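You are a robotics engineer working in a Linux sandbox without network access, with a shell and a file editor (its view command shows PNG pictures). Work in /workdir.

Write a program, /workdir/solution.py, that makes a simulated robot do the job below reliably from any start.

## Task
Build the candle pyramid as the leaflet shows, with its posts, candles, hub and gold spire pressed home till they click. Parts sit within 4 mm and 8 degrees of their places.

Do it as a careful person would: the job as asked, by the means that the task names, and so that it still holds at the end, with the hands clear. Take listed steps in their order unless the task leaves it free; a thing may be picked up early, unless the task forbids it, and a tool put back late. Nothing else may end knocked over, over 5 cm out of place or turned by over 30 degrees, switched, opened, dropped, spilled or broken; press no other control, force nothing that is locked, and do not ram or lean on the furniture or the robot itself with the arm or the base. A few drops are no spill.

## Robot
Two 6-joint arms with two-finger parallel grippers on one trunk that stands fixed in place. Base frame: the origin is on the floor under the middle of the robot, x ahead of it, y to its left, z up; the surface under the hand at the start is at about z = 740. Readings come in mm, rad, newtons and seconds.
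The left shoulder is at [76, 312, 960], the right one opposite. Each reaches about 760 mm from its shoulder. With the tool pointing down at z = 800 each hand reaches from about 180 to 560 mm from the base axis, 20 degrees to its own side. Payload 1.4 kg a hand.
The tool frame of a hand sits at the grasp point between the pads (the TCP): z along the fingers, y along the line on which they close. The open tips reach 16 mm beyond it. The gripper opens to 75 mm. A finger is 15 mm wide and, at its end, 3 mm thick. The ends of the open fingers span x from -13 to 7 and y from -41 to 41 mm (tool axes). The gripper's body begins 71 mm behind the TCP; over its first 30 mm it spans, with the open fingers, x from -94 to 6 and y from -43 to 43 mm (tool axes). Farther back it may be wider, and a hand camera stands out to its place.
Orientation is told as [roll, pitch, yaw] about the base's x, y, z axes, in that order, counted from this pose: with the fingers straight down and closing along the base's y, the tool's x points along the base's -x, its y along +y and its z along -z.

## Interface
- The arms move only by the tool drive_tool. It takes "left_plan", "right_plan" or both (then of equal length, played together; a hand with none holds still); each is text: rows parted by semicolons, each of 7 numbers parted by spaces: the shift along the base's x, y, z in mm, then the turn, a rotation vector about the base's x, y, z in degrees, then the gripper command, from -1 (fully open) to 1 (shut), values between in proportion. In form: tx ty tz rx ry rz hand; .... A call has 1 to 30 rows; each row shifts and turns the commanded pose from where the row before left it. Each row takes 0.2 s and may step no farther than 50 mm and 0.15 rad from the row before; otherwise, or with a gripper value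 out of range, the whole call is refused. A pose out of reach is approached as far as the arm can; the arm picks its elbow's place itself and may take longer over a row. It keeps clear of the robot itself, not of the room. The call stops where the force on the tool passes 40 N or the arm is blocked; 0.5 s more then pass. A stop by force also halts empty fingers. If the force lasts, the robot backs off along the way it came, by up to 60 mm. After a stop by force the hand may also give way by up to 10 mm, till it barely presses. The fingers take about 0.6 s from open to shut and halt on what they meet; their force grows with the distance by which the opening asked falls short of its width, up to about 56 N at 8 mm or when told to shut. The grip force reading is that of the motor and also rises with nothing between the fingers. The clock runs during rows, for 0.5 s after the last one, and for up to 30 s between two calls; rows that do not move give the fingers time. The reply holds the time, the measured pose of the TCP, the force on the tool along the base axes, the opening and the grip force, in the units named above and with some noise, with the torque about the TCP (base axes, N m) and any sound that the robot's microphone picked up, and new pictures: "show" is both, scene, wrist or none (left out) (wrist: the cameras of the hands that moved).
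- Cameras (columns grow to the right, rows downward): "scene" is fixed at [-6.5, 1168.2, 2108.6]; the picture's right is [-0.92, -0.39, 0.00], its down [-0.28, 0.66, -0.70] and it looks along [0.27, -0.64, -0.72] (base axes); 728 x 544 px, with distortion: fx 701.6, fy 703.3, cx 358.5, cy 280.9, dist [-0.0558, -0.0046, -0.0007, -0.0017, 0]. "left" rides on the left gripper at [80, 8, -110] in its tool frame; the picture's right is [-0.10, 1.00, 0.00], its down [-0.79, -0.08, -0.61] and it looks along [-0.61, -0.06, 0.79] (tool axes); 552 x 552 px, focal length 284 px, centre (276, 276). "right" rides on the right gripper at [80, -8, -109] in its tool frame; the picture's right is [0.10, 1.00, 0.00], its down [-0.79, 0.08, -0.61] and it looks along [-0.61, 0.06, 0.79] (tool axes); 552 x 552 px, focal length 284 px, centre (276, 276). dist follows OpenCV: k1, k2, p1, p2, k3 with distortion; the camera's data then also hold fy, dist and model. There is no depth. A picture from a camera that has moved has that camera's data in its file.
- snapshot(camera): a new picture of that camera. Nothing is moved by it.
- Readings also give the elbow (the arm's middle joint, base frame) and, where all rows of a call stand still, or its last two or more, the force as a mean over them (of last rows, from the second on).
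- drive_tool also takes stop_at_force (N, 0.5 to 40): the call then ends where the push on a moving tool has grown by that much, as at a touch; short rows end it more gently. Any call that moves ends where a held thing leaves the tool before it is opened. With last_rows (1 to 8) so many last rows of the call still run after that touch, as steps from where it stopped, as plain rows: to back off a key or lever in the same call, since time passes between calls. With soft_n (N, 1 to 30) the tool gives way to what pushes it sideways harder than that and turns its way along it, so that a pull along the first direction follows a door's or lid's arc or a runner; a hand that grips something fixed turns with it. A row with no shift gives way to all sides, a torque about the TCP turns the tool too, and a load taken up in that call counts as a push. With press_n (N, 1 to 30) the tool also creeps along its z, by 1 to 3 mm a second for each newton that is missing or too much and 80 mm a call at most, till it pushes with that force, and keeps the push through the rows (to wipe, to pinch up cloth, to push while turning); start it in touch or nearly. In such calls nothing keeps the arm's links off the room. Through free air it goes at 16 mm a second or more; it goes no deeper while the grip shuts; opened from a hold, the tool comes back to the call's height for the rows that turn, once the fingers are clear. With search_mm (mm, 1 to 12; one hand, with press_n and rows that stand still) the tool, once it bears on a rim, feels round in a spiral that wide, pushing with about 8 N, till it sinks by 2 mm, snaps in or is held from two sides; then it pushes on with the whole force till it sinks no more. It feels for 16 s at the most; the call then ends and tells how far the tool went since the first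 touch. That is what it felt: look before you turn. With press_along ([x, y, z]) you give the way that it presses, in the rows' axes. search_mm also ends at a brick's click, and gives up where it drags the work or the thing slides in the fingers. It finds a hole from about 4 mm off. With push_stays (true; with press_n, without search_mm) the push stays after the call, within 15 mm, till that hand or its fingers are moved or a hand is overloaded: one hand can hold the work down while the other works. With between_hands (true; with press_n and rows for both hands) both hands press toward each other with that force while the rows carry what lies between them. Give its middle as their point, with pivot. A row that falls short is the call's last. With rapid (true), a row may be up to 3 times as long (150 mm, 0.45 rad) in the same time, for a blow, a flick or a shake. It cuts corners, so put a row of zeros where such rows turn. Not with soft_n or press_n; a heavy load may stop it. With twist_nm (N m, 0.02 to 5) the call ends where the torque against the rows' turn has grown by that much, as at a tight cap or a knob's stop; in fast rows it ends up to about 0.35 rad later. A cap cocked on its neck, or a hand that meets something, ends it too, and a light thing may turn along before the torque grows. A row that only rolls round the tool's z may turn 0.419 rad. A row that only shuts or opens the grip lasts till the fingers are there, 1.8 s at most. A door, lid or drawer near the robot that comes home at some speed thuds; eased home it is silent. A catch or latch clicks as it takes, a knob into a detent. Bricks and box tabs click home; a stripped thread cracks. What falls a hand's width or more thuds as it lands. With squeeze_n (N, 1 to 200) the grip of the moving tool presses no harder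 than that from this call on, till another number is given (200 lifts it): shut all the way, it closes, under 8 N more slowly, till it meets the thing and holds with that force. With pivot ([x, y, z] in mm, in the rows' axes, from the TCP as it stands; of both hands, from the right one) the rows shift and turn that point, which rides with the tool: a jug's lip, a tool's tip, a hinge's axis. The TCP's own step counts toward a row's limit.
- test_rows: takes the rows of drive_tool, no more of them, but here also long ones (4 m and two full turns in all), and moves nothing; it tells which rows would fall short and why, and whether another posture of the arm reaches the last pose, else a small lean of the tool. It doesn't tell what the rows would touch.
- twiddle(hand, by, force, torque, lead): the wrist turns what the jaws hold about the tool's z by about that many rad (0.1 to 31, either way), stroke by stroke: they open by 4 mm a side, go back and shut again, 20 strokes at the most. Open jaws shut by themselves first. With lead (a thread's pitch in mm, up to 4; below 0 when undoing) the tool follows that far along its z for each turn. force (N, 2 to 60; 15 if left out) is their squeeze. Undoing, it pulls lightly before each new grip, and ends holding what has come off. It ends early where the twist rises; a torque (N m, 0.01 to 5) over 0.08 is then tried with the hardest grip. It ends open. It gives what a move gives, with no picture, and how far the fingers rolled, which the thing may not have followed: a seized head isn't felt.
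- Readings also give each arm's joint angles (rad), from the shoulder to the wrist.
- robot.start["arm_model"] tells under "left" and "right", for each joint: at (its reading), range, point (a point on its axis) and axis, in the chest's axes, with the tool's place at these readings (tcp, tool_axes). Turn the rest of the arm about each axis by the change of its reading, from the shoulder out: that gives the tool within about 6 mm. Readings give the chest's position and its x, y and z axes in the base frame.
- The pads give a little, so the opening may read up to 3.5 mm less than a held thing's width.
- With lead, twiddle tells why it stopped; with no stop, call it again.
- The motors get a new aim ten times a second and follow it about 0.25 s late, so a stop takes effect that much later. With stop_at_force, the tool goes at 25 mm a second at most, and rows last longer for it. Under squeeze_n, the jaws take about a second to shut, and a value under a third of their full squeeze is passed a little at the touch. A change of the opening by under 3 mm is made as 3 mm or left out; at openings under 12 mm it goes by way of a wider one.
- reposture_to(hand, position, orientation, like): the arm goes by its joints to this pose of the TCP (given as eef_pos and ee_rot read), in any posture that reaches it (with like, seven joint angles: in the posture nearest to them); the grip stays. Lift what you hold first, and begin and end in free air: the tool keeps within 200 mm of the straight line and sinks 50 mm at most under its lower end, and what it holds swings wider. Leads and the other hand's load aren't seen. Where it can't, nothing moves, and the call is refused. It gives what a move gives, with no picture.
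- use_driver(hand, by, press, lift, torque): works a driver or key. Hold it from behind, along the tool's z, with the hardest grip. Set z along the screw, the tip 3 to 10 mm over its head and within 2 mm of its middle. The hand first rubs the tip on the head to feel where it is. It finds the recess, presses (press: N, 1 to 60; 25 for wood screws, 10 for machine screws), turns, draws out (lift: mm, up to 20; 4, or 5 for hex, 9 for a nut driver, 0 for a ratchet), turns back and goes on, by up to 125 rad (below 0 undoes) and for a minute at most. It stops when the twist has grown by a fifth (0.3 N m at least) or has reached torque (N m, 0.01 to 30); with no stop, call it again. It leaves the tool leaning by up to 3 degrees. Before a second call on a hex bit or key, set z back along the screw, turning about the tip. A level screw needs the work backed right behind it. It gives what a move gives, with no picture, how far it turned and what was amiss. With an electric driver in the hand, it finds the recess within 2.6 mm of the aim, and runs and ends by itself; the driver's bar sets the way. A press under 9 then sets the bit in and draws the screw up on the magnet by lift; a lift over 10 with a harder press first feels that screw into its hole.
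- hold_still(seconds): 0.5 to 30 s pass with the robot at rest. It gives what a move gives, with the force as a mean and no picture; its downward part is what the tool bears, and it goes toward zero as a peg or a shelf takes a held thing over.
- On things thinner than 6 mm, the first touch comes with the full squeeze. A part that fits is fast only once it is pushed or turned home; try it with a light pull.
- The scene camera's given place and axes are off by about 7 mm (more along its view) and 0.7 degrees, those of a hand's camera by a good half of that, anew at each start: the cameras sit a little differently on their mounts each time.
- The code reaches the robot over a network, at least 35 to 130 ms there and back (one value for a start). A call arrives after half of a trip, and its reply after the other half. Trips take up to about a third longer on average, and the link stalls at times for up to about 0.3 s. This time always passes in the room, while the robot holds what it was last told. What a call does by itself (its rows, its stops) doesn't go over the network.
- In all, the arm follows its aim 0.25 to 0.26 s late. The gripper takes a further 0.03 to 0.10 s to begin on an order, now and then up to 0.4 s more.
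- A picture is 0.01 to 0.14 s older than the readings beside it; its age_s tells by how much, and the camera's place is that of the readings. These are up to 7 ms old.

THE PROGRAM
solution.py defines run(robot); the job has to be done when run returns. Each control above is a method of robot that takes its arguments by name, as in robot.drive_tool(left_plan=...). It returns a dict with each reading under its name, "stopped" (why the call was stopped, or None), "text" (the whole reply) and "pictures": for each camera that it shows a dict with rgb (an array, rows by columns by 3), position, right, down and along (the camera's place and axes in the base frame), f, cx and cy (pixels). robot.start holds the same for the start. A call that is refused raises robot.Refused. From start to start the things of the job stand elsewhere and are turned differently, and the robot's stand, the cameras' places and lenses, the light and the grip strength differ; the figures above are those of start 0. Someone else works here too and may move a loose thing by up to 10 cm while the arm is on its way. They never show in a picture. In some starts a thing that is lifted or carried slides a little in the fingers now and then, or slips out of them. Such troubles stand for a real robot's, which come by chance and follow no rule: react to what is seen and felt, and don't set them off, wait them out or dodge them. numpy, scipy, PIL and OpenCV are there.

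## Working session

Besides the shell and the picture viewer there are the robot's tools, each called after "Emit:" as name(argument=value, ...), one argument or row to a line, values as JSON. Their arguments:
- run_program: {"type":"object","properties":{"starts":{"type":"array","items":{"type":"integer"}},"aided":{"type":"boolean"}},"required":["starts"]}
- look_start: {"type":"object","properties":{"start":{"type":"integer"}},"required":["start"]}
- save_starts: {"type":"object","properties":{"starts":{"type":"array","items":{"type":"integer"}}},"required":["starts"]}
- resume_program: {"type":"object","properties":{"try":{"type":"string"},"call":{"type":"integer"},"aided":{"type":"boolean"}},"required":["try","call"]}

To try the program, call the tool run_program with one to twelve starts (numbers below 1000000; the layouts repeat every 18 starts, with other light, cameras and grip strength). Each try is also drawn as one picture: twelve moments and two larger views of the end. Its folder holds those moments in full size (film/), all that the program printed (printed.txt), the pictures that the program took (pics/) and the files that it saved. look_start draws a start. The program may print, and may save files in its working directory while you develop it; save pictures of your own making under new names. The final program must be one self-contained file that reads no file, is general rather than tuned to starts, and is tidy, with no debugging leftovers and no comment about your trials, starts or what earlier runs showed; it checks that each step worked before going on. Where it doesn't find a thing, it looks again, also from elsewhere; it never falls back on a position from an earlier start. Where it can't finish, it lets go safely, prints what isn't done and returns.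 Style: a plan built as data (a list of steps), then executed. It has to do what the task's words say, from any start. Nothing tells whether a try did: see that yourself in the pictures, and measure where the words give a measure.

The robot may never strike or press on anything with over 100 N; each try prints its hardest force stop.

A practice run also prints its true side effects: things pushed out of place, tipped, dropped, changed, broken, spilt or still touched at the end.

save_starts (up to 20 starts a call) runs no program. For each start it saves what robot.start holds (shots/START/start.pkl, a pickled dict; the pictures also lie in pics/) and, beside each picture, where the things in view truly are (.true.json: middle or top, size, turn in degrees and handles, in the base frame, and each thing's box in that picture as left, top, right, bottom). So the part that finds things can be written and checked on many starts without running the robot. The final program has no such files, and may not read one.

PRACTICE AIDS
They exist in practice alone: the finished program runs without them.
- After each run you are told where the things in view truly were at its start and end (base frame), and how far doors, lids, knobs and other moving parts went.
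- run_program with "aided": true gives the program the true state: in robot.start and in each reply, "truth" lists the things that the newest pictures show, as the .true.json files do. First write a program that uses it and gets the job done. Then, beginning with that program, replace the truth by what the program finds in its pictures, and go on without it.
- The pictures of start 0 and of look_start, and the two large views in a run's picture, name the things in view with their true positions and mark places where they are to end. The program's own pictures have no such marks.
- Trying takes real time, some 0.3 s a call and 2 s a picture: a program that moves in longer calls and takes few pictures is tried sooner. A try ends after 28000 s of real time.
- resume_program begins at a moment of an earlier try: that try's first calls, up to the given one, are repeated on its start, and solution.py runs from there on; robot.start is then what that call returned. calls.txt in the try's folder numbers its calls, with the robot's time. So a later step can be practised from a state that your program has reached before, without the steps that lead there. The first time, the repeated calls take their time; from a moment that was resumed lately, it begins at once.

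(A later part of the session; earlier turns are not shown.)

Emit:
run_program(
  starts=[412,413,414,415,416,417,418,419,420,421,422,423],
)

```text
start 412: the program ran to its end; ended at 1188 s after 728 calls; force stops 0; side effects: none; picture: runs/034_start412/film.png
truly, at the start (base frame, mm): pyramid base middle [489.0, -35.0, 772.0], turned -103.0 degrees; turntable middle [622.0, 167.0, 821.0], turned -79.0 degrees; little fir middle [312.0, 222.0, 767.0], turned -85.0 degrees; little fir middle [342.0, 273.0, 767.0], turned -52.0 degrees; little toadstool middle [446.0, 191.0, 760.0], turned -124.0 degrees; crown plate middle [553.0, -276.0, 745.0], turned -78.0 degrees; fan vane middle [408.0, -237.0, 766.0], turned -17.0 degrees; fan vane middle [394.0, -281.0, 766.0], turned -17.0 degrees; fan vane middle [380.0, -325.0, 766.0], turned -17.0 degrees; fan vane middle [367.0, -369.0, 766.0], turned -17.0 degrees; fan vane middle [353.0, -413.0, 766.0], turned -17.0 degrees; fan vane middle [340.0, -457.0, 766.0], turned -17.0 degrees; turned post middle [504.0, 409.0, 821.0], turned -66.0 degrees; red candle middle [449.0, 384.0, 781.0], turned -66.0 degrees; turned post middle [527.0, 359.0, 821.0], turned -66.0 degrees; red candle middle [472.0, 334.0, 781.0], turned -66.0 degrees
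truly, at the end (base frame, mm): pyramid base middle [489.0, -35.0, 772.0], turned -103.0 degrees; turntable middle [489.0, -35.0, 844.0], turned -102.0 degrees; little fir middle [510.0, -12.0, 798.0], turned 84.0 degrees; little fir middle [499.0, -64.0, 798.0], turned 28.0 degrees; little toadstool middle [459.0, -28.0, 791.0], turned -131.0 degrees; crown plate middle [506.0, -39.0, 890.0], turned -103.0 degrees; fan vane middle [502.0, 23.0, 939.0], turned 77.0 degrees; fan vane middle [445.0, 6.0, 939.0], turned 137.0 degrees; fan vane middle [431.0, -51.0, 939.0], turned -165.0 degrees; fan vane middle [533.0, -76.0, 939.0], turned -43.0 degrees; fan vane middle [476.0, -93.0, 939.0], turned -103.0 degrees; fan vane middle [546.0, -17.0, 939.0], turned 17.0 degrees; turned post middle [444.0, -84.0, 824.0], turned -118.0 degrees; red candle middle [515.0, -120.0, 797.0], turned -144.0 degrees; turned post middle [470.0, 28.0, 824.0], turned -113.0 degrees; red candle middle [549.0, 29.0, 797.0], turned -133.0 degrees

start 413: the program ran to its end; ended at 1172 s after 716 calls; force stops 0; side effects: none; picture: runs/034_start413/film.png
truly, at the start (base frame, mm): pyramid base middle [474.0, -76.0, 772.0], turned -89.0 degrees; turntable middle [541.0, 150.0, 821.0], turned -73.0 degrees; little fir middle [290.0, 179.0, 767.0], turned -63.0 degrees; little fir middle [438.0, 188.0, 767.0], turned -128.0 degrees; little toadstool middle [345.0, 144.0, 760.0], turned -79.0 degrees; crown plate middle [522.0, -281.0, 745.0], turned -94.0 degrees; fan vane middle [328.0, -247.0, 766.0], turned 12.0 degrees; fan vane middle [337.0, -292.0, 766.0], turned 12.0 degrees; fan vane middle [346.0, -337.0, 766.0], turned 12.0 degrees; fan vane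 middle [356.0, -382.0, 766.0], turned 12.0 degrees; fan vane middle [365.0, -427.0, 766.0], turned 12.0 degrees; fan vane middle [375.0, -472.0, 766.0], turned 12.0 degrees; turned post middle [534.0, 362.0, 821.0], turned -95.0 degrees; red candle middle [474.0, 367.0, 781.0], turned -95.0 degrees; turned post middle [529.0, 307.0, 821.0], turned -95.0 degrees; red candle middle [469.0, 312.0, 781.0], turned -95.0 degrees
truly, at the end (base frame, mm): pyramid base middle [474.0, -76.0, 772.0], turned -89.0 degrees; turntable middle [473.0, -76.0, 844.0], turned -88.0 degrees; little fir middle [490.0, -102.0, 798.0], turned -22.0 degrees; little fir middle [487.0, -48.0, 798.0], turned 129.0 degrees; little toadstool middle [442.0, -77.0, 791.0], turned -40.0 degrees; crown plate middle [491.0, -76.0, 890.0], turned -89.0 degrees; fan vane middle [471.0, -16.0, 939.0], turned 92.0 degrees; fan vane middle [422.0, -106.0, 939.0], turned -150.0 degrees; fan vane middle [421.0, -47.0, 939.0], turned 152.0 degrees; fan vane middle [475.0, -136.0, 939.0], turned -88.0 degrees; fan vane middle [526.0, -104.0, 939.0], turned -28.0 degrees; fan vane middle [524.0, -44.0, 939.0], turned 32.0 degrees; turned post middle [439.0, -20.0, 824.0], turned -148.0 degrees; red candle middle [386.0, -78.0, 797.0], turned -159.0 degrees; turned post middle [540.0, -74.0, 824.0], turned -173.0 degrees; red candle middle [516.0, 1.0, 797.0], turned -149.0 degrees

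start 414: the program ran to its end; ended at 1160 s after 700 calls; force stops 0; side effects: none; picture: runs/034_start414/film.png
truly, at the start (base frame, mm): pyramid base middle [450.0, -48.0, 772.0], turned -81.0 degrees; turntable middle [556.0, 168.0, 821.0], turned -92.0 degrees; little fir middle [460.0, 372.0, 767.0], turned -86.0 degrees; little fir middle [355.0, 236.0, 767.0], turned -115.0 degrees; little toadstool middle [438.0, 125.0, 760.0], turned -92.0 degrees; crown plate middle [528.0, -291.0, 745.0], turned -100.0 degrees; fan vane middle [379.0, -251.0, 766.0], turned -12.0 degrees; fan vane middle [369.0, -296.0, 766.0], turned -12.0 degrees; fan vane middle [359.0, -341.0, 766.0], turned -12.0 degrees; fan vane middle [350.0, -386.0, 766.0], turned -12.0 degrees; fan vane middle [340.0, -431.0, 766.0], turned -12.0 degrees; fan vane middle [330.0, -476.0, 766.0], turned -12.0 degrees; turned post middle [617.0, 367.0, 821.0], turned -105.0 degrees; red candle middle [560.0, 383.0, 781.0], turned -105.0 degrees; turned post middle [603.0, 314.0, 821.0], turned -105.0 degrees; red candle middle [545.0, 329.0, 781.0], turned -105.0 degrees
truly, at the end (base frame, mm): pyramid base middle [450.0, -48.0, 772.0], turned -81.0 degrees; turntable middle [449.0, -48.0, 844.0], turned -79.0 degrees; little fir middle [460.0, -18.0, 798.0], turned 161.0 degrees; little fir middle [470.0, -71.0, 798.0], turned 12.0 degrees; little toadstool middle [419.0, -53.0, 791.0], turned -70.0 degrees; crown plate middle [466.0, -45.0, 890.0], turned -81.0 degrees; fan vane middle [438.0, 11.0, 939.0], turned 101.0 degrees; fan vane middle [393.0, -28.0, 939.0], turned 161.0 degrees; fan vane middle [461.0, -107.0, 939.0], turned -79.0 degrees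; fan vane middle [403.0, -85.0, 939.0], turned -141.0 degrees; fan vane middle [506.0, -67.0, 939.0], turned -19.0 degrees; fan vane middle [495.0, -9.0, 939.0], turned 41.0 degrees; turned post middle [408.0, 4.0, 824.0], turned -150.0 degrees; red candle middle [363.0, -62.0, 797.0], turned -162.0 degrees; turned post middle [515.0, -37.0, 824.0], turned 169.0 degrees; red candle middle [505.0, -116.0, 797.0], turned -151.0 degrees

start 415: the program ran to its end; ended at 1116 s after 696 calls; force stops 0; side effects: none; picture: runs/034_start415/film.png
truly, at the start (base frame, mm): pyramid base middle [473.0, -67.0, 772.0], turned -88.0 degrees; turntable middle [550.0, 100.0, 821.0], turned -90.0 degrees; little fir middle [391.0, 284.0, 767.0], turned -56.0 degrees; little fir middle [471.0, 85.0, 767.0], turned -74.0 degrees; little toadstool middle [421.0, 136.0, 760.0], turned -62.0 degrees; crown plate middle [606.0, -307.0, 745.0], turned -84.0 degrees; fan vane middle [380.0, -230.0, 766.0], turned -1.0 degrees; fan vane middle [379.0, -276.0, 766.0], turned -1.0 degrees; fan vane middle [377.0, -322.0, 766.0], turned -1.0 degrees; fan vane middle [376.0, -368.0, 766.0], turned -1.0 degrees; fan vane middle [375.0, -414.0, 766.0], turned -1.0 degrees; fan vane middle [374.0, -460.0, 766.0], turned -1.0 degrees; turned post middle [619.0, 311.0, 821.0], turned -87.0 degrees; red candle middle [559.0, 308.0, 781.0], turned -87.0 degrees; turned post middle [621.0, 256.0, 821.0], turned -87.0 degrees; red candle middle [562.0, 253.0, 781.0], turned -87.0 degrees
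truly, at the end (base frame, mm): pyramid base middle [473.0, -68.0, 772.0], turned -88.0 degrees; turntable middle [472.0, -67.0, 844.0], turned -87.0 degrees; little fir middle [487.0, -39.0, 798.0], turned -162.0 degrees; little fir middle [489.0, -93.0, 798.0], turned 84.0 degrees; little toadstool middle [441.0, -69.0, 791.0], turned -44.0 degrees; crown plate middle [490.0, -67.0, 890.0], turned -88.0 degrees; fan vane middle [469.0, -8.0, 939.0], turned 93.0 degrees; fan vane middle [419.0, -40.0, 939.0], turned 153.0 degrees; fan vane middle [421.0, -99.0, 939.0], turned -149.0 degrees; fan vane middle [475.0, -127.0, 939.0], turned -87.0 degrees; fan vane middle [526.0, -95.0, 939.0], turned -27.0 degrees; fan vane middle [523.0, -35.0, 939.0], turned 33.0 degrees; turned post middle [442.0, -126.0, 824.0], turned -118.0 degrees; red candle middle [385.0, -71.0, 797.0], turned -143.0 degrees; turned post middle [539.0, -65.0, 824.0], turned -158.0 degrees; red candle middle [513.0, 11.0, 797.0], turned -127.0 degrees

start 416: the program ran to its end; ended at 1134 s after 714 calls; force stops 0; side effects: none; picture: runs/034_start416/film.png
truly, at the start (base frame, mm): pyramid base middle [492.0, -67.0, 772.0], turned -79.0 degrees; turntable middle [525.0, 136.0, 821.0], turned -64.0 degrees; little fir middle [456.0, 335.0, 767.0], turned -94.0 degrees; little fir middle [509.0, 276.0, 767.0], turned -64.0 degrees; little toadstool middle [306.0, 146.0, 760.0], turned -76.0 degrees; crown plate middle [546.0, -291.0, 745.0], turned -84.0 degrees; fan vane middle [402.0, -269.0, 766.0], turned -6.0 degrees; fan vane middle [398.0, -315.0, 766.0], turned -6.0 degrees; fan vane middle [393.0, -361.0, 766.0], turned -6.0 degrees; fan vane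 middle [388.0, -407.0, 766.0], turned -6.0 degrees; fan vane middle [384.0, -452.0, 766.0], turned -6.0 degrees; fan vane middle [379.0, -498.0, 766.0], turned -6.0 degrees; turned post middle [672.0, 350.0, 821.0], turned -115.0 degrees; red candle middle [617.0, 375.0, 781.0], turned -115.0 degrees; turned post middle [649.0, 300.0, 821.0], turned -115.0 degrees; red candle middle [594.0, 325.0, 781.0], turned -115.0 degrees
truly, at the end (base frame, mm): pyramid base middle [493.0, -69.0, 772.0], turned -79.0 degrees; turntable middle [493.0, -69.0, 844.0], turned -76.0 degrees; little fir middle [502.0, -39.0, 798.0], turned 160.0 degrees; little fir middle [515.0, -91.0, 798.0], turned 66.0 degrees; little toadstool middle [463.0, -76.0, 791.0], turned -22.0 degrees; crown plate middle [510.0, -65.0, 890.0], turned -79.0 degrees; fan vane middle [479.0, -11.0, 939.0], turned 104.0 degrees; fan vane middle [436.0, -52.0, 939.0], turned 163.0 degrees; fan vane middle [507.0, -127.0, 939.0], turned -76.0 degrees; fan vane middle [450.0, -110.0, 939.0], turned -136.0 degrees; fan vane middle [551.0, -86.0, 939.0], turned -17.0 degrees; fan vane middle [536.0, -27.0, 939.0], turned 44.0 degrees; turned post middle [450.0, -19.0, 824.0], turned -160.0 degrees; red candle middle [407.0, -86.0, 797.0], turned -170.0 degrees; turned post middle [558.0, -56.0, 824.0], turned 179.0 degrees; red candle middle [551.0, -135.0, 797.0], turned -158.0 degrees

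start 417: the program ran to its end; ended at 1104 s after 661 calls; force stops 0; side effects: none; picture: runs/034_start417/film.png
truly, at the start (base frame, mm): pyramid base middle [458.0, -18.0, 772.0], turned -89.0 degrees; turntable middle [550.0, 150.0, 821.0], turned -90.0 degrees; little fir middle [363.0, 290.0, 767.0], turned -83.0 degrees; little fir middle [278.0, 149.0, 767.0], turned -90.0 degrees; little toadstool middle [395.0, 187.0, 760.0], turned -107.0 degrees; crown plate middle [616.0, -296.0, 745.0], turned -120.0 degrees; fan vane middle [383.0, -267.0, 766.0], turned 0.0 degrees; fan vane middle [383.0, -313.0, 766.0], turned 0.0 degrees; fan vane middle [383.0, -359.0, 766.0], turned 0.0 degrees; fan vane middle [383.0, -405.0, 766.0], turned 0.0 degrees; fan vane middle [383.0, -451.0, 766.0], turned 0.0 degrees; fan vane middle [383.0, -497.0, 766.0], turned 0.0 degrees; turned post middle [517.0, 361.0, 821.0], turned -83.0 degrees; red candle middle [457.0, 354.0, 781.0], turned -83.0 degrees; turned post middle [523.0, 306.0, 821.0], turned -83.0 degrees; red candle middle [464.0, 299.0, 781.0], turned -83.0 degrees
truly, at the end (base frame, mm): pyramid base middle [458.0, -18.0, 772.0], turned -89.0 degrees; turntable middle [457.0, -18.0, 844.0], turned -88.0 degrees; little fir middle [472.0, 10.0, 798.0], turned 178.0 degrees; little fir middle [474.0, -43.0, 798.0], turned -39.0 degrees; little toadstool middle [427.0, -18.0, 791.0], turned -86.0 degrees; crown plate middle [475.0, -18.0, 890.0], turned -89.0 degrees; fan vane middle [455.0, 42.0, 939.0], turned 92.0 degrees; fan vane middle [510.0, -45.0, 939.0], turned -28.0 degrees; fan vane middle [460.0, -77.0, 939.0], turned -88.0 degrees; fan vane middle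 [405.0, 11.0, 939.0], turned 152.0 degrees; fan vane middle [406.0, -48.0, 939.0], turned -150.0 degrees; fan vane middle [508.0, 14.0, 939.0], turned 32.0 degrees; turned post middle [426.0, -76.0, 824.0], turned -119.0 degrees; red candle middle [500.0, 59.0, 797.0], turned -139.0 degrees; turned post middle [524.0, -16.0, 824.0], turned -164.0 degrees; red candle middle [370.0, -20.0, 797.0], turned -123.0 degrees

start 418: the program ran to its end; ended at 933 s after 480 calls; force stops 0; side effects: none; picture: runs/034_start418/film.png
truly, at the start (base frame, mm): pyramid base middle [501.0, -47.0, 772.0], turned -89.0 degrees; turntable middle [534.0, 152.0, 821.0], turned -97.0 degrees; little fir middle [398.0, 311.0, 767.0], turned -80.0 degrees; little fir middle [312.0, 99.0, 767.0], turned -100.0 degrees; little toadstool middle [353.0, 157.0, 760.0], turned -73.0 degrees; crown plate middle [568.0, -264.0, 745.0], turned -99.0 degrees; fan vane middle [418.0, -204.0, 766.0], turned -8.0 degrees; fan vane middle [411.0, -250.0, 766.0], turned -8.0 degrees; fan vane middle [404.0, -295.0, 766.0], turned -8.0 degrees; fan vane middle [397.0, -341.0, 766.0], turned -8.0 degrees; fan vane middle [391.0, -386.0, 766.0], turned -8.0 degrees; fan vane middle [384.0, -432.0, 766.0], turned -8.0 degrees; red candle middle [465.0, 402.0, 781.0], turned -91.0 degrees; turned post middle [524.0, 346.0, 821.0], turned -91.0 degrees; red candle middle [464.0, 347.0, 781.0], turned -91.0 degrees; turned post middle [524.0, 291.0, 821.0], turned -91.0 degrees
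truly, at the end (base frame, mm): pyramid base middle [501.0, -47.0, 772.0], turned -89.0 degrees; turntable middle [501.0, -47.0, 844.0], turned -135.0 degrees; little fir middle [493.0, -78.0, 798.0], turned 24.0 degrees; little toadstool middle [479.0, -25.0, 791.0], turned -85.0 degrees; crown plate middle [515.0, -38.0, 827.0], turned -56.0 degrees; fan vane middle [418.0, -204.0, 766.0], turned -8.0 degrees; fan vane middle [411.0, -250.0, 766.0], turned -8.0 degrees; fan vane middle [404.0, -295.0, 766.0], turned -8.0 degrees; fan vane middle [397.0, -341.0, 766.0], turned -8.0 degrees; fan vane middle [391.0, -386.0, 766.0], turned -8.0 degrees; fan vane middle [384.0, -432.0, 766.0], turned -8.0 degrees; turned post middle [467.0, 9.0, 824.0], turned -143.0 degrees; red candle middle [546.0, -123.0, 797.0], turned -159.0 degrees; turned post middle [567.0, -46.0, 824.0], turned -169.0 degrees; red candle middle [544.0, 30.0, 797.0], turned -148.0 degrees; turned post middle [469.0, -105.0, 824.0], turned -120.0 degrees
fit the crown plate: the right arm stopped short
fit the crown plate: no hand can bring the crown plate to its seat
fit the crown plate: no hand can bring the crown plate to its seat
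fit the crown plate: no hand can bring the crown plate to its seat
fit the crown plate: no hand can bring the crown plate to its seat
fit the crown plate: no hand can bring the crown plate to its seat
fit the crown plate: no hand can bring the crown plate to its seat
fit the crown plate: no hand can bring the crown plate to its seat
GAVE UP at 13

start 419: the program ran to its end; ended at 1124 s after 697 calls; force stops 0; side effects: none; picture: runs/034_start419/film.png
truly, at the start (base frame, mm): pyramid base middle [459.0, -37.0, 772.0], turned -103.0 degrees; turntable middle [630.0, 160.0, 821.0], turned -88.0 degrees; little fir middle [383.0, 341.0, 767.0], turned -55.0 degrees; little fir middle [514.0, 185.0, 767.0], turned -84.0 degrees; little toadstool middle [428.0, 159.0, 760.0], turned -84.0 degrees; crown plate middle [519.0, -269.0, 745.0], turned -75.0 degrees; fan vane middle [316.0, -207.0, 766.0], turned 5.0 degrees; fan vane middle [321.0, -253.0, 766.0], turned 5.0 degrees; fan vane middle [325.0, -299.0, 766.0], turned 5.0 degrees; fan vane middle [329.0, -345.0, 766.0], turned 5.0 degrees; fan vane middle [334.0, -391.0, 766.0], turned 5.0 degrees; fan vane middle [338.0, -437.0, 766.0], turned 5.0 degrees; turned post middle [505.0, 377.0, 821.0], turned -80.0 degrees; red candle middle [446.0, 367.0, 781.0], turned -80.0 degrees; turned post middle [514.0, 323.0, 821.0], turned -80.0 degrees; red candle middle [455.0, 313.0, 781.0], turned -80.0 degrees
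truly, at the end (base frame, mm): pyramid base middle [459.0, -37.0, 772.0], turned -103.0 degrees; turntable middle [459.0, -37.0, 844.0], turned -103.0 degrees; little fir middle [480.0, -14.0, 798.0], turned 167.0 degrees; little fir middle [468.0, -66.0, 798.0], turned 21.0 degrees; little toadstool middle [429.0, -29.0, 791.0], turned -66.0 degrees; crown plate middle [476.0, -41.0, 890.0], turned -103.0 degrees; fan vane middle [503.0, -78.0, 939.0], turned -43.0 degrees; fan vane middle [415.0, 4.0, 939.0], turned 137.0 degrees; fan vane middle [473.0, 22.0, 939.0], turned 77.0 degrees; fan vane middle [401.0, -53.0, 939.0], turned -165.0 degrees; fan vane middle [445.0, -95.0, 939.0], turned -103.0 degrees; fan vane middle [516.0, -20.0, 939.0], turned 17.0 degrees; turned post middle [523.0, -52.0, 824.0], turned -179.0 degrees; red candle middle [373.0, -17.0, 797.0], turned -139.0 degrees; turned post middle [414.0, -85.0, 824.0], turned -133.0 degrees; red candle middle [519.0, 27.0, 797.0], turned -143.0 degrees

start 420: the program ran to its end; ended at 1164 s after 734 calls; force stops 0; side effects: none; picture: runs/034_start420/film.png
truly, at the start (base frame, mm): pyramid base middle [468.0, -52.0, 772.0], turned -94.0 degrees; turntable middle [548.0, 168.0, 821.0], turned -90.0 degrees; little fir middle [475.0, 330.0, 767.0], turned -91.0 degrees; little fir middle [431.0, 268.0, 767.0], turned -90.0 degrees; little toadstool middle [443.0, 167.0, 760.0], turned -125.0 degrees; crown plate middle [556.0, -275.0, 745.0], turned -81.0 degrees; fan vane middle [384.0, -200.0, 766.0], turned 2.0 degrees; fan vane middle [386.0, -246.0, 766.0], turned 2.0 degrees; fan vane middle [388.0, -292.0, 766.0], turned 2.0 degrees; fan vane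 middle [390.0, -338.0, 766.0], turned 2.0 degrees; fan vane middle [392.0, -384.0, 766.0], turned 2.0 degrees; fan vane middle [394.0, -430.0, 766.0], turned 2.0 degrees; turned post middle [637.0, 381.0, 821.0], turned -92.0 degrees; red candle middle [577.0, 384.0, 781.0], turned -92.0 degrees; turned post middle [634.0, 326.0, 821.0], turned -92.0 degrees; red candle middle [574.0, 329.0, 781.0], turned -92.0 degrees
truly, at the end (base frame, mm): pyramid base middle [468.0, -52.0, 772.0], turned -94.0 degrees; turntable middle [468.0, -52.0, 844.0], turned -94.0 degrees; little fir middle [485.0, -26.0, 798.0], turned 153.0 degrees; little fir middle [481.0, -79.0, 798.0], turned 32.0 degrees; little toadstool middle [437.0, -49.0, 791.0], turned -110.0 degrees; crown plate middle [461.0, -37.0, 890.0], turned 26.0 degrees; fan vane middle [464.0, -112.0, 939.0], turned -94.0 degrees; fan vane middle [413.0, -77.0, 939.0], turned -155.0 degrees; fan vane middle [517.0, -85.0, 939.0], turned -34.0 degrees; fan vane middle [418.0, -18.0, 939.0], turned 146.0 degrees; fan vane middle [472.0, 8.0, 939.0], turned 86.0 degrees; fan vane middle [521.0, -25.0, 939.0], turned 26.0 degrees; turned post middle [534.0, -57.0, 824.0], turned -180.0 degrees; red candle middle [517.0, 21.0, 797.0], turned -154.0 degrees; turned post middle [439.0, 7.0, 824.0], turned -139.0 degrees; red candle middle [380.0, -46.0, 797.0], turned -150.0 degrees
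fit the crown plate: the right arm stopped short

start 421: the program ran to its end; ended at 1300 s after 768 calls; force stops 0; side effects: none; picture: runs/034_start421/film.png
truly, at the start (base frame, mm): pyramid base middle [462.0, -38.0, 772.0], turned -80.0 degrees; turntable middle [553.0, 147.0, 821.0], turned -89.0 degrees; little fir middle [365.0, 340.0, 767.0], turned -68.0 degrees; little fir middle [477.0, 161.0, 767.0], turned -97.0 degrees; little toadstool middle [323.0, 168.0, 760.0], turned -91.0 degrees; crown plate middle [534.0, -271.0, 745.0], turned -75.0 degrees; fan vane middle [390.0, -247.0, 766.0], turned -4.0 degrees; fan vane middle [386.0, -293.0, 766.0], turned -4.0 degrees; fan vane middle [382.0, -339.0, 766.0], turned -4.0 degrees; fan vane middle [379.0, -385.0, 766.0], turned -4.0 degrees; fan vane middle [375.0, -431.0, 766.0], turned -4.0 degrees; fan vane middle [372.0, -476.0, 766.0], turned -4.0 degrees; turned post middle [540.0, 377.0, 821.0], turned -58.0 degrees; red candle middle [489.0, 345.0, 781.0], turned -58.0 degrees; turned post middle [569.0, 331.0, 821.0], turned -58.0 degrees; red candle middle [519.0, 299.0, 781.0], turned -58.0 degrees
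truly, at the end (base frame, mm): pyramid base middle [463.0, -38.0, 772.0], turned -80.0 degrees; turntable middle [463.0, -38.0, 844.0], turned -132.0 degrees; little fir middle [492.0, -29.0, 798.0], turned 124.0 degrees; little fir middle [456.0, -69.0, 798.0], turned -2.0 degrees; little toadstool middle [439.0, -18.0, 791.0], turned -93.0 degrees; crown plate middle [478.0, -35.0, 890.0], turned -80.0 degrees; fan vane middle [390.0, -247.0, 766.0], turned -4.0 degrees; fan vane middle [386.0, -296.0, 766.0], turned -9.0 degrees; fan vane middle [382.0, -339.0, 766.0], turned -5.0 degrees; fan vane middle [378.0, -389.0, 767.0], turned -10.0 degrees; fan vane middle [375.0, -431.0, 766.0], turned -5.0 degrees; fan vane middle [372.0, -476.0, 766.0], turned -5.0 degrees; turned post middle [440.0, -100.0, 824.0], turned -85.0 degrees; red candle middle [376.0, -54.0, 797.0], turned -105.0 degrees; turned post middle [528.0, -27.0, 824.0], turned -135.0 degrees; red candle middle [519.0, -106.0, 797.0], turned -89.0 degrees
fit the crown plate: the right arm stopped short
fit the hub: the right arm stopped short
fit the hub: the hub is not to be seen
fit the hub: the hub does not show where it should
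fit the hub: the hub does not show where it should
fit the hub: the hub does not show where it should
fit the hub: the hub does not show where it should
fit the hub: the hub does not show where it should
fit the hub: the hub does not show where it should
GAVE UP at 14

start 422: the program ran to its end; ended at 1105 s after 680 calls; force stops 0; side effects: none; picture: runs/034_start422/film.png
truly, at the start (base frame, mm): pyramid base middle [476.0, -102.0, 772.0], turned -77.0 degrees; turntable middle [607.0, 95.0, 821.0], turned -77.0 degrees; little fir middle [432.0, 292.0, 767.0], turned -94.0 degrees; little fir middle [389.0, 166.0, 767.0], turned -106.0 degrees; little toadstool middle [412.0, 62.0, 760.0], turned -81.0 degrees; crown plate middle [647.0, -337.0, 745.0], turned -88.0 degrees; fan vane middle [387.0, -275.0, 766.0], turned 11.0 degrees; fan vane middle [395.0, -321.0, 766.0], turned 11.0 degrees; fan vane middle [404.0, -366.0, 766.0], turned 11.0 degrees; fan vane middle [414.0, -411.0, 766.0], turned 11.0 degrees; fan vane middle [423.0, -456.0, 766.0], turned 11.0 degrees; fan vane middle [432.0, -501.0, 766.0], turned 11.0 degrees; turned post middle [550.0, 362.0, 821.0], turned -64.0 degrees; red candle middle [496.0, 336.0, 781.0], turned -64.0 degrees; turned post middle [574.0, 312.0, 821.0], turned -64.0 degrees; red candle middle [520.0, 286.0, 781.0], turned -64.0 degrees
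truly, at the end (base frame, mm): pyramid base middle [476.0, -102.0, 772.0], turned -77.0 degrees; turntable middle [476.0, -102.0, 844.0], turned -80.0 degrees; little fir middle [487.0, -72.0, 798.0], turned 166.0 degrees; little fir middle [496.0, -125.0, 798.0], turned 51.0 degrees; little toadstool middle [446.0, -107.0, 791.0], turned -51.0 degrees; crown plate middle [492.0, -98.0, 890.0], turned -77.0 degrees; fan vane middle [419.0, -82.0, 939.0], turned 161.0 degrees; fan vane middle [465.0, -43.0, 939.0], turned 101.0 degrees; fan vane middle [431.0, -141.0, 939.0], turned -139.0 degrees; fan vane middle [488.0, -161.0, 939.0], turned -79.0 degrees; fan vane middle [533.0, -121.0, 939.0], turned -19.0 degrees; fan vane middle [521.0, -62.0, 939.0], turned 41.0 degrees; turned post middle [456.0, -165.0, 824.0], turned -94.0 degrees; red candle middle [536.0, -166.0, 797.0], turned -107.0 degrees; turned post middle [541.0, -87.0, 824.0], turned -144.0 degrees; red candle middle [502.0, -18.0, 797.0], turned -97.0 degrees

start 423: the program ran to its end; ended at 1265 s after 788 calls; force stops 0; side effects: none; picture: runs/034_start423/film.png
truly, at the start (base frame, mm): pyramid base middle [466.0, -29.0, 772.0], turned -89.0 degrees; turntable middle [652.0, 139.0, 821.0], turned -87.0 degrees; little fir middle [353.0, 330.0, 767.0], turned -91.0 degrees; little fir middle [492.0, 177.0, 767.0], turned -76.0 degrees; little toadstool middle [415.0, 173.0, 760.0], turned -115.0 degrees; crown plate middle [540.0, -258.0, 745.0], turned -96.0 degrees; fan vane middle [344.0, -220.0, 766.0], turned 8.0 degrees; fan vane middle [350.0, -265.0, 766.0], turned 8.0 degrees; fan vane middle [356.0, -311.0, 766.0], turned 8.0 degrees;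 fan vane middle [363.0, -356.0, 766.0], turned 8.0 degrees; fan vane middle [369.0, -402.0, 766.0], turned 8.0 degrees; fan vane middle [375.0, -448.0, 766.0], turned 8.0 degrees; turned post middle [631.0, 377.0, 821.0], turned -67.0 degrees; red candle middle [576.0, 353.0, 781.0], turned -67.0 degrees; turned post middle [653.0, 326.0, 821.0], turned -67.0 degrees; red candle middle [598.0, 303.0, 781.0], turned -67.0 degrees
truly, at the end (base frame, mm): pyramid base middle [466.0, -29.0, 772.0], turned -89.0 degrees; turntable middle [466.0, -30.0, 844.0], turned -87.0 degrees; little fir middle [580.0, 82.0, 749.0], turned 62.0 degrees; little fir middle [404.0, -24.0, 769.0], turned -36.0 degrees; little toadstool middle [434.0, -31.0, 792.0], turned -91.0 degrees; crown plate middle [481.0, -25.0, 824.0], turned -70.0 degrees; fan vane middle [469.0, -89.0, 939.0], turned -87.0 degrees; fan vane middle [519.0, -57.0, 939.0], turned -27.0 degrees; fan vane middle [516.0, 3.0, 939.0], turned 33.0 degrees; fan vane middle [412.0, -2.0, 939.0], turned 153.0 degrees; fan vane middle [414.0, -60.0, 939.0], turned -150.0 degrees; fan vane middle [463.0, 30.0, 939.0], turned 93.0 degrees; turned post middle [434.0, -87.0, 824.0], turned -97.0 degrees; red candle middle [511.0, -105.0, 797.0], turned -111.0 degrees; turned post middle [532.0, -29.0, 824.0], turned -150.0 degrees; red candle middle [378.0, -30.0, 797.0], turned -108.0 degrees
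fit the crown plate: the right arm stopped short
fit the hub: the right arm stopped short
fit the hub: the right arm stopped short
```

```bash
cd /workdir; cat src/40_arm.py; cat src/65_moves.py
```

```text
# ---------------------------------------------------------------- arms

JOINTS = [0, 1, 3, 4, 5, 6]
UPRIGHT = np.array([0, 0, 90, 0, 90, 0]) * DEG
STIFFNESS = np.array([80, 80, 80, 14, 10, 10]) * 1e3            # N mm per rad
FRICTION = np.array([3.7, 9.5, 13, 12.5, 7, 6.5]) * 1e-3        # by how much a joint stays behind its command
SCATTER = np.array([2.5, 3.7, 5.3, 5.3, 3, 2.6]) * 1e-3         # and how much that differs from move to move
SHOULDER = np.eye(6)[1]
SHIFT_AND_TURN = np.repeat([1.0, 2.5e-3, 0.0], [3, 3, 6])
OPENING = 75.0
DRIFT = np.repeat([0.8, 0.2 * DEG], 3)
ARM_ERRORS = np.concatenate([DRIFT, [0.012] * 6, [0.06] * 3, [7] * 3, [0.01] * 3, [0.002] * 6])


class Arm:
    """An arm's kinematics and readings, and how far its tool truly lies from where it is read.

    That error is a sum of: a drift, joint offsets, turns of the tool about the wrist's axes,
    a shift and a turn in the base frame, and the play in each joint.
    """

    def __init__(self, name, start):
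        model, chest = start["arm_model"][name], np.array(start["chest position"])
        self.name = name
        self.zero, self.limits = np.array(model["at"])[JOINTS], np.array(model["range"])[JOINTS]
        self.pivots, self.axes = np.array(model["point"])[JOINTS] + chest, unit(np.array(model["axis"])[JOINTS])
        u, _, vt = np.linalg.svd(np.array(model["tool_axes"]).T)
        self.zero_tool = pose(model["tcp"] + chest, u @ vt)
        tool, jacobian, (foot, shoulder, elbow, wrist, swivel, roll) = self.forward(UPRIGHT)
        self.signs = np.sign(jacobian[3:].sum(0))
        self.foot, self.shoulder = foot[:2], complex(shoulder[0] - foot[0], shoulder[2])
        self.upper, self.fore = complex(*(elbow - shoulder)[::2]), complex(*(wrist - elbow)[::2])
        self.link = swivel[0] - wrist[0]
        self.hand = carry(inverse(tool), (swivel[0], roll[1], roll[2]))
        self.errors, self.states = np.zeros(len(ARM_ERRORS)), None
        self.play, self.friction = np.zeros(6), FRICTION
        self.doubt = np.diag(np.r_[np.zeros(6), [1.2e-3] * 6] ** 2)
        self.opening, self.load = OPENING, None
        self.read = self.angles = None
        self.take(start)
        self.halt()
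        self.bound_for, self.failed = self.read, []     # the goal of the last long move, and such goals that led to trouble

    def forward(self, angles):
        """The tool's pose, its Jacobian and the joints' places."""
        T, pivots, axes = np.eye(4), [], []
        for pivot, axis, angle in zip(self.pivots, self.axes, angles - self.zero):
            pivots.append(carry(T, pivot))
            axes.append(T[:3, :3] @ axis)
            R = turn(axis * angle)
            T = T @ pose(pivot - R @ pivot, R)
        T = T @ self.zero_tool
        return T, np.vstack([np.cross(axes, T[:3, 3] - pivots).T, np.transpose(axes)]), pivots

    def solve(self, T):
        """Joint angles for one or many tool poses; the elbow is straight where they are too far."""
        x, z = T[..., :3, 0], T[..., :3, 2]
        centre = T[..., :3, 3] + T[..., :3, :3] @ self.hand
        out = centre[..., 0] - self.foot[0] + 1j * (centre[..., 1] - self.foot[1])
        along, side = ((v[..., 0] + 1j * v[..., 1]) / out * abs(out) for v in (z, x))
        link = along.real + 1j * z[..., 2]
        link = link / np.maximum(abs(link), 1e-9)
        reach = abs(out) + 1j * centre[..., 2] - self.link * link - self.shoulder
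        a, b = abs(self.upper), abs(self.fore)
        bend = np.arccos(np.clip((abs(reach) ** 2 - a * a - b * b) / (2 * a * b), -1, 1))
        upper = np.angle(reach) - np.angle(a + b * np.exp(-1j * bend))
        shoulder = np.angle(self.upper) - upper
        elbow = np.angle(self.fore) - (upper - bend) - shoulder
        swivel = np.arcsin(np.clip(along.imag, -1, 1))
        level = (side.real + 1j * x[..., 2]) / link
        roll = np.arctan2(side.imag * np.cos(swivel) - level.real * np.sin(swivel), -level.imag)
        wrist = wrap(-np.angle(link) - shoulder - elbow)
        return UPRIGHT + self.signs * np.stack([np.angle(out), shoulder, elbow, wrist, swivel, roll], -1)

    def slack(self, angles):
        """How far the nearest joint is from its stop, or the elbow from being too straight to steer."""
        stops = np.minimum(angles - self.limits[:, 0], self.limits[:, 1] - angles).min(-1)
        return np.minimum(stops, (angles[..., 2] - 0.75) / 2)

    def trail(self, angles):
        """Reading less command after each joint has gone down, and up. The shoulder rubs more, the more it bears."""
        levers = self.forward(angles)[1][2]
        sag = 0.004 * SHOULDER - levers / STIFFNESS * (self.load.kind.weight if self.load else 0)
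        friction = self.friction + SHOULDER * 2.3e-5 * (abs(levers) - 340)
        return np.array([sag + friction, sag - friction])

    def halt(self):
        """The robot has set its command to about where the arm is."""
        self.command = self.angles
        self.doubt += np.diag((6 * SHIFT_AND_TURN) ** 2)

    def learn(self, run):
        """Corrects the command as it is believed to be, and the friction, by where a free move has ended."""
        went = abs(run) > 0.004
        H = np.hstack([np.linalg.inv(self.forward(self.angles)[1]), -np.diag(np.sign(run))])
        miss = (self.angles - self.command - np.choose(run > 0, self.trail(self.angles)))[went]
        self.doubt += np.diag((0.18 * SHIFT_AND_TURN) ** 2)
        variance = H[went] @ self.doubt @ H[went].T + np.diag((SCATTER * (1 + 0.5 * (abs(run).max() > 0.3)))[went] ** 2)
        surprise = max(1, miss @ np.linalg.solve(variance, miss) / 20)
        gain = self.doubt @ H[went].T @ np.linalg.inv(variance * surprise)
        change = gain @ miss
        self.doubt -= gain @ H[went] @ self.doubt
        self.command, self.friction = self.command + H[:, :6] @ change[:6], self.friction + change[6:]

    def take(self, reply):
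        """Notes the readings, and returns how far the joints have moved."""
        roll, pitch, yaw = reply[self.name + "_ee_rot"]
        self.read = tool_at(reply[self.name + "_eef_pos"], pitch, yaw, roll)
        self.gap = reply[self.name + "_finger_gap"]
        self.force = np.array(reply.get(self.name + "_mean force", reply[self.name + "_ft_force"]))
        angles = self.solve(self.read)
        change = angles - (angles if self.angles is None else self.angles)
        self.angles, self.play = angles, np.clip(self.play + change * (abs(change) > 0.002) / 0.005, -1, 1)
        self.effects = self.error_effects(angles)
        return np.linalg.norm(change)

    def error_effects(self, angles):
        jacobian = self.forward(angles)[1]
        turns = np.vstack([np.zeros((3, 3)), jacobian[3:, 3:]])
        return np.hstack([np.eye(6), jacobian, turns, np.eye(6), jacobian * self.play])

    def pose(self):
        return moved(self.read, self.effects @ self.errors)

    def twist(self, size):
        H = np.zeros((6, size))
        H[:, self.states] = adjoint(pose(self.pose()[:3, 3])) @ self.effects
        return H

    def angles_for(self, T):
        """The joint readings at which the tool truly has this pose."""
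        angles = self.solve(moved(T, -self.effects @ self.errors))
        for _ in range(2):
            angles = self.solve(moved(T, -self.error_effects(angles) @ self.errors))
        return angles

    def pose_at(self, angles):
        return moved(self.forward(angles)[0], self.error_effects(angles) @ self.errors)



# ---------------------------------------------------------------- moving

RUN_UP = 0.011
FLEX = 0.2                              # mm per newton
GREATEST_LAG = np.array([120, 0.34])    # shift and turn of the tool behind its command, short of counting as blocked


def gripper_points(opening):
    """Points on the fingers and on the rest of the gripper, in the tool's frame."""
    fingers = [finger.skin[::3] + (0, side * opening / 2, 0) for side, finger in zip((1, -1), FINGERS)]
    return np.vstack(fingers), np.vstack([PALM.skin, CAMERA.skin])


class Obstacles:
    """The table, the robot's front and the surfaces of some (solid, pose) pairs."""

    def __init__(self, solids):
        self.tree = cKDTree(np.vstack([carry(T, solid.skin) for solid, T in solids] + [np.zeros((1, 3))]))

    def clearance(self, points, enough=25.0):
        x, _, z = points.T
        front = np.maximum(x - 150, np.minimum(z - 842, x - 112))
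        return min(self.tree.query(points, distance_upper_bound=enough)[0].min(), z.min() - TABLE, front.min(), enough)


def placed(bodies):
    return [(body.solid, body.pose()) for body in bodies]


class Moves:
    """Drives the arms. Friction leaves each joint short of its command, so commands lead by as much."""

    def __init__(self, robot, world):
        self.robot, self.world = robot, world

    def send(self, arm, commands):
        """Plays a list of joint commands, one row each, or more where a step is too long."""
        rows, last, grip = [], arm.forward(arm.command)[0], 1 - 2 * arm.opening / OPENING
        for command in commands:
            T = arm.forward(command)[0]
            step = gap_between(last, T)
            count = int(max(np.linalg.norm(step[:3]) / 48, np.linalg.norm(step[3:]) / 0.145)) + 1
            rows += [" ".join(f"{x:.4f}" for x in (*step[:3] / count, *step[3:] / count / DEG, grip))] * count
            last = T
        for first in range(0, len(rows), 30):
            reply = self.robot.drive_tool(**{arm.name + "_plan": ";".join(rows[first:first + 30])})
            self.world.take(reply)
            self.world.listen(reply)
            if reply["stopped"] or "out of reach" in reply["text"]:
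                arm.halt()
                raise Trouble(f"the {arm.name} arm stopped short")
        arm.command = commands[-1]

    def glide(self, arm, path, stride=40.0, free=True):
        """Goes through these joint readings. In free air it learns by how much the joints trail."""
        commands, last, run, trail = [arm.command], arm.angles, np.zeros(6), arm.trail(path[-1])
        for goal in path:
            way = goal - last
            moving = abs(way) > 0.0008
            run = np.where(moving & (way * run < 0), 0, run) + way * moving
            lead = np.choose(run > 0, trail)
            length = np.linalg.norm(gap_between(arm.forward(last)[0], arm.forward(goal)[0])[:3])
            count = int(max(length, 350 * abs(way).max()) / stride) + 1
            for k in range(0 if len(commands) == 1 else 1, count + 1):
                commands.append(np.where(run != 0, last + way * k / count - lead, commands[-1]))
            last = goal
        self.send(arm, commands[1:] + commands[-1:])
        if free and abs(arm.angles - last).max() > 0.08:
            raise Trouble(f"the {arm.name} arm did not get there")
        if free:
            arm.learn(run)

    def line(self, arm, *goals, stride=15.0, free=True):
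        """Goes along straight lines through these true poses of the tool."""
        path, T = [], arm.pose()
        for goal in goals:
            step = gap_between(T, goal)
            count = int(max(np.linalg.norm(step[:3]), 150 * np.linalg.norm(step[3:])) / stride) + 1
            path += [arm.angles_for(moved(T, step * (k + 1) / count)) for k in range(count)]
            T = goal
        if arm.slack(np.array(path)).min() < -0.1:
            raise Trouble(f"the {arm.name} arm does not reach")
        self.glide(arm, path, 1.5 * stride, free)

    def rise(self, arm, height):
        self.line(arm, shifted(arm.pose(), UP * height))

    def retreat(self, arm, height):
        """Goes up, and as much toward the arm's foot as it has to."""
        inward = np.r_[unit(arm.foot - arm.pose()[:2, 3]), 0]
        goals = [shifted(arm.pose(), height * way) for way in (UP, UP + 0.5 * inward, 0.6 * UP + inward, 0.5 * UP, 0.1 * UP)]
        slacks = [min(arm.slack(arm.angles_for(goal)), 0.05) for goal in goals]
        self.line(arm, goals[np.argmax(slacks)], free=False)

    def swoop(self, arm, goal, height):
        """Comes straight down to the goal from a height. Joints that hardly share in that get a run-up before."""
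        low, middle, high = (arm.angles_for(shifted(goal, UP * level)) for level in (0, height, height + 6))
        idle = abs(low - middle) < 0.005
        low[idle] = middle[idle] = (0.65 * low + 0.35 * middle)[idle]
        start = middle - np.where(low < middle, -1, 1) * np.maximum(abs(high - middle), RUN_UP)
        lift = [arm.angles_for(shifted(arm.pose(), UP * 0.8 * height))] if arm.pose()[2, 3] < goal[2, 3] + 0.6 * height else []
        self.glide(arm, lift + [start, middle, low], 7.0)

    def settle(self, arm, goal, tolerances):
        """Comes down anew till the tool rests near the goal. Returns how far off it stays, in tolerances."""
        aim = goal
        for attempt in range(4):
            miss = gap_between(goal, arm.pose())[:3]
            if np.linalg.norm(miss / tolerances) < 1 or attempt == 3:
                return np.linalg.norm(miss / tolerances)
            aim = shifted(aim, -np.clip(0.5 * miss, -2, 2) * (attempt > 0))
            self.swoop(arm, aim, 10)

    def bear(self, arm, angles, force, point):
        """The command with which the arm, held at these readings, pushes with a force at a point of the tool."""
        T, jacobian, _ = arm.forward(angles)
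        torque = jacobian.T @ np.r_[force, np.cross(T[:3, :3] @ point, force)]
        give, (down, up) = torque / STIFFNESS, arm.trail(angles)
        share = np.clip(0.5 + give / (down - up), 0, 1)
        give /= max(1, *np.linalg.norm((jacobian @ give).reshape(2, 3), axis=1) / GREATEST_LAG)
        return angles + give - share * up - (1 - share) * down

    def ramp(self, arm, *commands):
        """Goes through these commands in small steps, and rests at the last."""
        rows = [arm.command]
        for command in commands:
            rows += list(np.linspace(rows[-1], command, int(abs(command - rows[-1]).max() / 0.025) + 2)[1:])
        self.send(arm, rows[1:] + rows[-1:])

    def push(self, arm, force, point):
        """Presses straight down where the tool is. Something has to bear it."""
        with suppress(Trouble):
            self.ramp(arm, self.bear(arm, arm.angles, -UP * force, point))

    def relax(self, arm):
        """Stops pushing. Under load the readings lie deeper than the tool does."""
        angles = arm.angles_for(shifted(arm.pose(), UP * FLEX * np.clip(arm.force[2] - 2, 0, 25)))
        with suppress(Trouble):
            self.ramp(arm, self.bear(arm, angles, np.zeros(3), np.zeros(3)))

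    def coax(self, arm, point, depth):
        """Leans straight down, which slides a part down a chamfer, and then aims that much deeper."""
        lean, drop = (arm.angles_for(shifted(arm.pose(), -UP * way)) for way in (1, depth))
        lean = self.bear(arm, lean, -UP * 3.0, point)
        self.ramp(arm, lean, lean, self.bear(arm, drop, -UP * 0.4, point))

    def grip(self, arm, opening):
        arm.opening = min(opening, OPENING)
        self.send(arm, [arm.command])

    def travel(self, arm, goal):
        """Goes to a pose by the shortest of some arched ways that keeps clear of everything."""
        world, arm.bound_for = self.world, goal
        other = world.arms[OTHER_HAND[arm.name]]
        things = [body for body in world.parts if body is not arm.load] + other.fingers + [other.palm]
        obstacles = Obstacles(placed(things) + [(CAMERA, other.pose())])
        cloud = np.vstack(gripper_points(max(arm.opening, arm.gap)))[::2]
        if arm.load:
            cloud = np.vstack([cloud, carry(arm.load.local, arm.load.solid.skin[::3])])
        ends = (arm.pose(), goal)
        room = [obstacles.clearance(carry(T, cloud)) for T in ends]
        farthest = max(LEAFLET, *(beyond(carry(T, cloud)) for T in ends)) + 5

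        def arch(T, height):
            inward = np.r_[unit(arm.foot - T[:2, 3]), 0]
            levels = sorted({0, min(height, 70), height})
            return [arm.angles_for(shifted(T, UP * level + inward * 0.7 * max(0, level - 70))) for level in levels]

        def shortfall(path):
            worst = 0.0
            for a, b in zip(path, path[1:]):
                for angles in np.linspace(a, b, int(abs(b - a).max() / 0.04) + 2)[1:]:
                    T = arm.pose_at(angles)
                    points = carry(T, cloud)
                    need = min(24, *(r - 2 + 0.25 * np.linalg.norm((T - end)[:3, 3]) for r, end in zip(room, ends)))
                    worst = max(worst, need - obstacles.clearance(points), beyond(points) - farthest)
                    if worst > 12:
                        return worst
            return worst

        ups, downs = ([arch(T, height) for height in (0, 35, 70, 120, 180, 240)] for T in ends)
        paths = [np.array(up + down[::-1]) for up in ups for down in downs]
        paths = [path for path in paths if arm.slack(path[1:]).min() > -0.02]
        best = (12, None)
        for path in sorted(paths, key=lambda path: np.linalg.norm(np.diff(path, axis=0), axis=1).sum()):
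            best = min(best, (shortfall(path), path), key=lambda pair: pair[0])
            if best[0] <= 0:
                break
        if best[1] is None:
            raise Trouble(f"the {arm.name} arm finds no clear way")
        self.glide(arm, best[1][1:])


LEAFLET = 650.0


def beyond(points):
    """How far the points reach toward the leaflet, which leans back behind the work."""
    return np.max(points[:, 0] - 0.25 * (points[:, 2] - TABLE) - 2 * np.maximum(abs(points[:, 1] + 100) - 300, 0))
```

```bash
cd /workdir; cat tmp/lg.sh; for s in 418 420 421 423; do echo == $s; grep -n "stopped short" runs/034_start$s/out.txt | head; done
```

```text
#!/bin/bash
# lg.sh run from to : the log between two call numbers
awk -v a=$2 -v b=$3 '$1+0>=a && $1+0<=b {$2="";$3=""; print}' /workdir/runs/$1/out.txt | sed -e 's/  */ /g' -e 's/\[ /[/g' -e 's/np.float64//' | cut -c1-${4:-150}
== 418
585:395  685 1549    TROUBLE the right arm stopped short
== 420
554:369  599 1318     TROUBLE the right arm stopped short
== 421
549:365  620 1331     TROUBLE the right arm stopped short
625:421  704 1491    TROUBLE the right arm stopped short
== 423
551:376  611 1357    TROUBLE the right arm stopped short
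599:403  650 1427    TROUBLE the right arm stopped short
625:417  672 1462     TROUBLE the right arm stopped short
```

```bash
cd /workdir; tmp/lg.sh 034_start418 370 420 190; echo; sed -n 392,400p runs/034_start418/calls.txt | cut -c1-600
```

```text
370 grip 0.00 gap 39.0 F [0. 0.09 0.84]
371 line <295.3 115.3 807.0 p36 h72> err [0.09 -0.28 -2.58] F [-0.6 0.6 -1.7]
372 look right crown 0.78/161 hand [24.99 -0.07 3.37]
372 seating
373 travel right <514.5 -39.3 954.0 p36 h2> [-0.13 2.07 -0.81] q3 1.12
373 stand_by
374 travel left <374.6 42.2 1012.3 p52 h-37> [-0.62 -1.15 -1.87] q3 2.02
375 WATCH right crown 0.65/93 base 0.83/63 OFF [2.42 2.8 48.75] tilt 1.0 hand [25.61 0.05 4.59]
376 look right crown 0.68/158 base 0.83/81 OFF [1.72 4.13 49.22] tilt 1.0 hand [24.88 0.12 3.73]
377 enter 26.90 13.20 11
379 WATCH right crown 0.66/92 base 0.84/69 OFF [-0.47 -0.63 31.75] tilt 1.1 hand [24.67 0.07 3.1 ]
380 look right crown 0.67/166 base 0.81/92 OFF [0.26 -2.95 31.53] tilt 0.3 hand [24.85 0.14 3.92]
382 WATCH right crown 0.71/99 base 0.83/68 OFF [-0.97 0.2 28.7 ] tilt 0.2 hand [24.84 0.21 4.16]
383 look right crown 0.69/162 base 0.82/93 OFF [-1.27 0.89 28.82] tilt 0.3 hand [24.84 0.13 3.96]
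385 WATCH right crown 0.70/95 base 0.83/66 OFF [-0.17 -0.54 30.86] tilt 0.0 hand [24.77 0.14 3.87]
386 look right crown 0.69/160 base 0.82/90 OFF [-0.19 -0.98 30.79] tilt 0.1 hand [24.84 0.12 4.01]
387 line <515.0 -40.8 926.5 p36 h2> err [-0.91 0.72 1.37] F [0.4 -0.4 -0.2] OFF [-0.61 0.07 24.26] tilt 0.1
387 sink 13.20
388 line <514.1 -40.1 922.3 p36 h2> err [0.44 0.41 1.73] F [0.7 0.8 0.2] OFF [0.04 0.22 20.45] tilt 0.3
389 line <514.0 -40.0 918.6 p36 h2> err [-0. 0.21 1.38] F [0.2 0.6 0.5] OFF [-0.52 0.4 16.34] tilt 0.2
390 line <513.9 -39.8 916.8 p36 h2> err [0.35 0.26 2.93] F [0.4 -0.9 0.9] OFF [-0.15 0.44 16.11] tilt 0.3
391 line <513.8 -39.8 916.8 p36 h2> err [0.27 -0.07 1.7 ] F [-0.3 0.3 0.1] OFF [-0.41 0.24 14.89] tilt 0.3
391 enter 11.20 3 6
393 WATCH right crown 0.67/104 base 0.83/68 OFF [5.42 0.15 27.22] tilt 1.9 hand [24.48 0.13 2.61]
394 look right crown 0.69/158 base 0.81/87 OFF [5.49 -0.49 27.09] tilt 1.9 hand [24.75 0.07 2.99]
395 !! stopped in row 11 (right hand): the held thing left the tool; the commanded pose is now the measured one
395 TROUBLE the right arm stopped short
395 recover None
396 relax F [0.7 -0.9 -0.5] OFF [0.62 -2.67 17.68] tilt 0.5
397 grip 30 gap 30.0 F [0.24 -0.07 -0.13]
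398 line <516.2 -42.0 971.5 p40 h1> err [-1.27 -1.88 -0.27] F [-1.4 -0.1 -0.4]
399 travel left <285.0 330.0 1000.0 p14 h0> [-0.39 -1.44 5.12] q3 1.92
400 travel right <404.4 -86.4 1054.6 p21 h30> [-0.05 -0.61 2.74] q3 1.01
401 look right base 0.63/176
401 confirm crown plate base 17 False
401 confirm crown plate None 4 False
401 search
402 travel right <404.6 -67.7 950.9 p10 h15> [-1.47 -1.43 -2.39] q3 1.19
403 look right base 0.62/170
403 confirm crown plate base 17 False
403 confirm crown plate None 4 False
404 travel right <482.3 -67.7 932.7 p21 h9> [1.58 0.61 0.21] q3 1.10
405 look right base 0.78/111 turnta 0.40/144 toadst 0.16/41
405 confirm crown plate base 17 False
405 confirm crown plate None 4 False
406 travel right <285.0 -330.0 1000.0 p14 h0> [0.78 0.35 -1.31] q3 1.95
407 travel left <404.0 67.7 956.5 p10 h-15> [-0.46 -2.92 2.81] q3 1.12
408 look left base 0.71/183 fir 0.35/34
408 confirm crown plate base 17 False
408 confirm crown plate None 4 False
409 travel left <285.0 330.0 1000.0 p14 h0> [-2.71 -1.18 3.25] q3 1.93
410 travel right <396.6 -139.1 932.7 p21 h52> [0.69 -1.27 -1.62] q3 1.76
411 look right base 0.72/180
411 confirm crown plate base 17 False
411 confirm crown plate None 4 False
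412 travel right <285.0 -330.0 1000.0 p14 h0> [0.16 2.01 -1.97] q3 1.96
413 travel left <480.6 67.8 938.0 p21 h-9> [0.18 -3.93 3.51] q3 1.09
414 look left base 0.65/129 fir 0.22/49 toadst 0.39/37
414 confirm crown plate base 17 False
414 confirm crown plate None 4 False
415 travel left <285.0 330.0 1000.0 p14 h0> [-1.4 0.63 1.48] q3 1.93
416 travel right <286.8 -78.3 950.8 p10 h24> [-1.85 0.27 1.16] q3 1.72
417 look right base 0.81/140
417 confirm crown plate base 17 False
417 confirm crown plate None 4 False
418 travel right <508.7 -131.0 932.6 p21 h46> [2.67 -1.45 1.2 ] q3 1.11
419 look right base 0.68/177 fir 0.02/40 fir 0.43/32
419 confirm crown plate base 17 False
419 confirm crown plate None 4 False
420 travel right <285.0 -330.0 1000.0 p14 h0> [-1.44 0.81 -2.54] q3 1.97

392 682.3 s drive_tool
393 682.5 s snapshot
394 682.9 s snapshot
395 685.6 s drive_tool
396 686.6 s drive_tool
397 687.7 s drive_tool
398 689.5 s drive_tool
399 692.2 s drive_tool
400 694.5 s drive_tool
```

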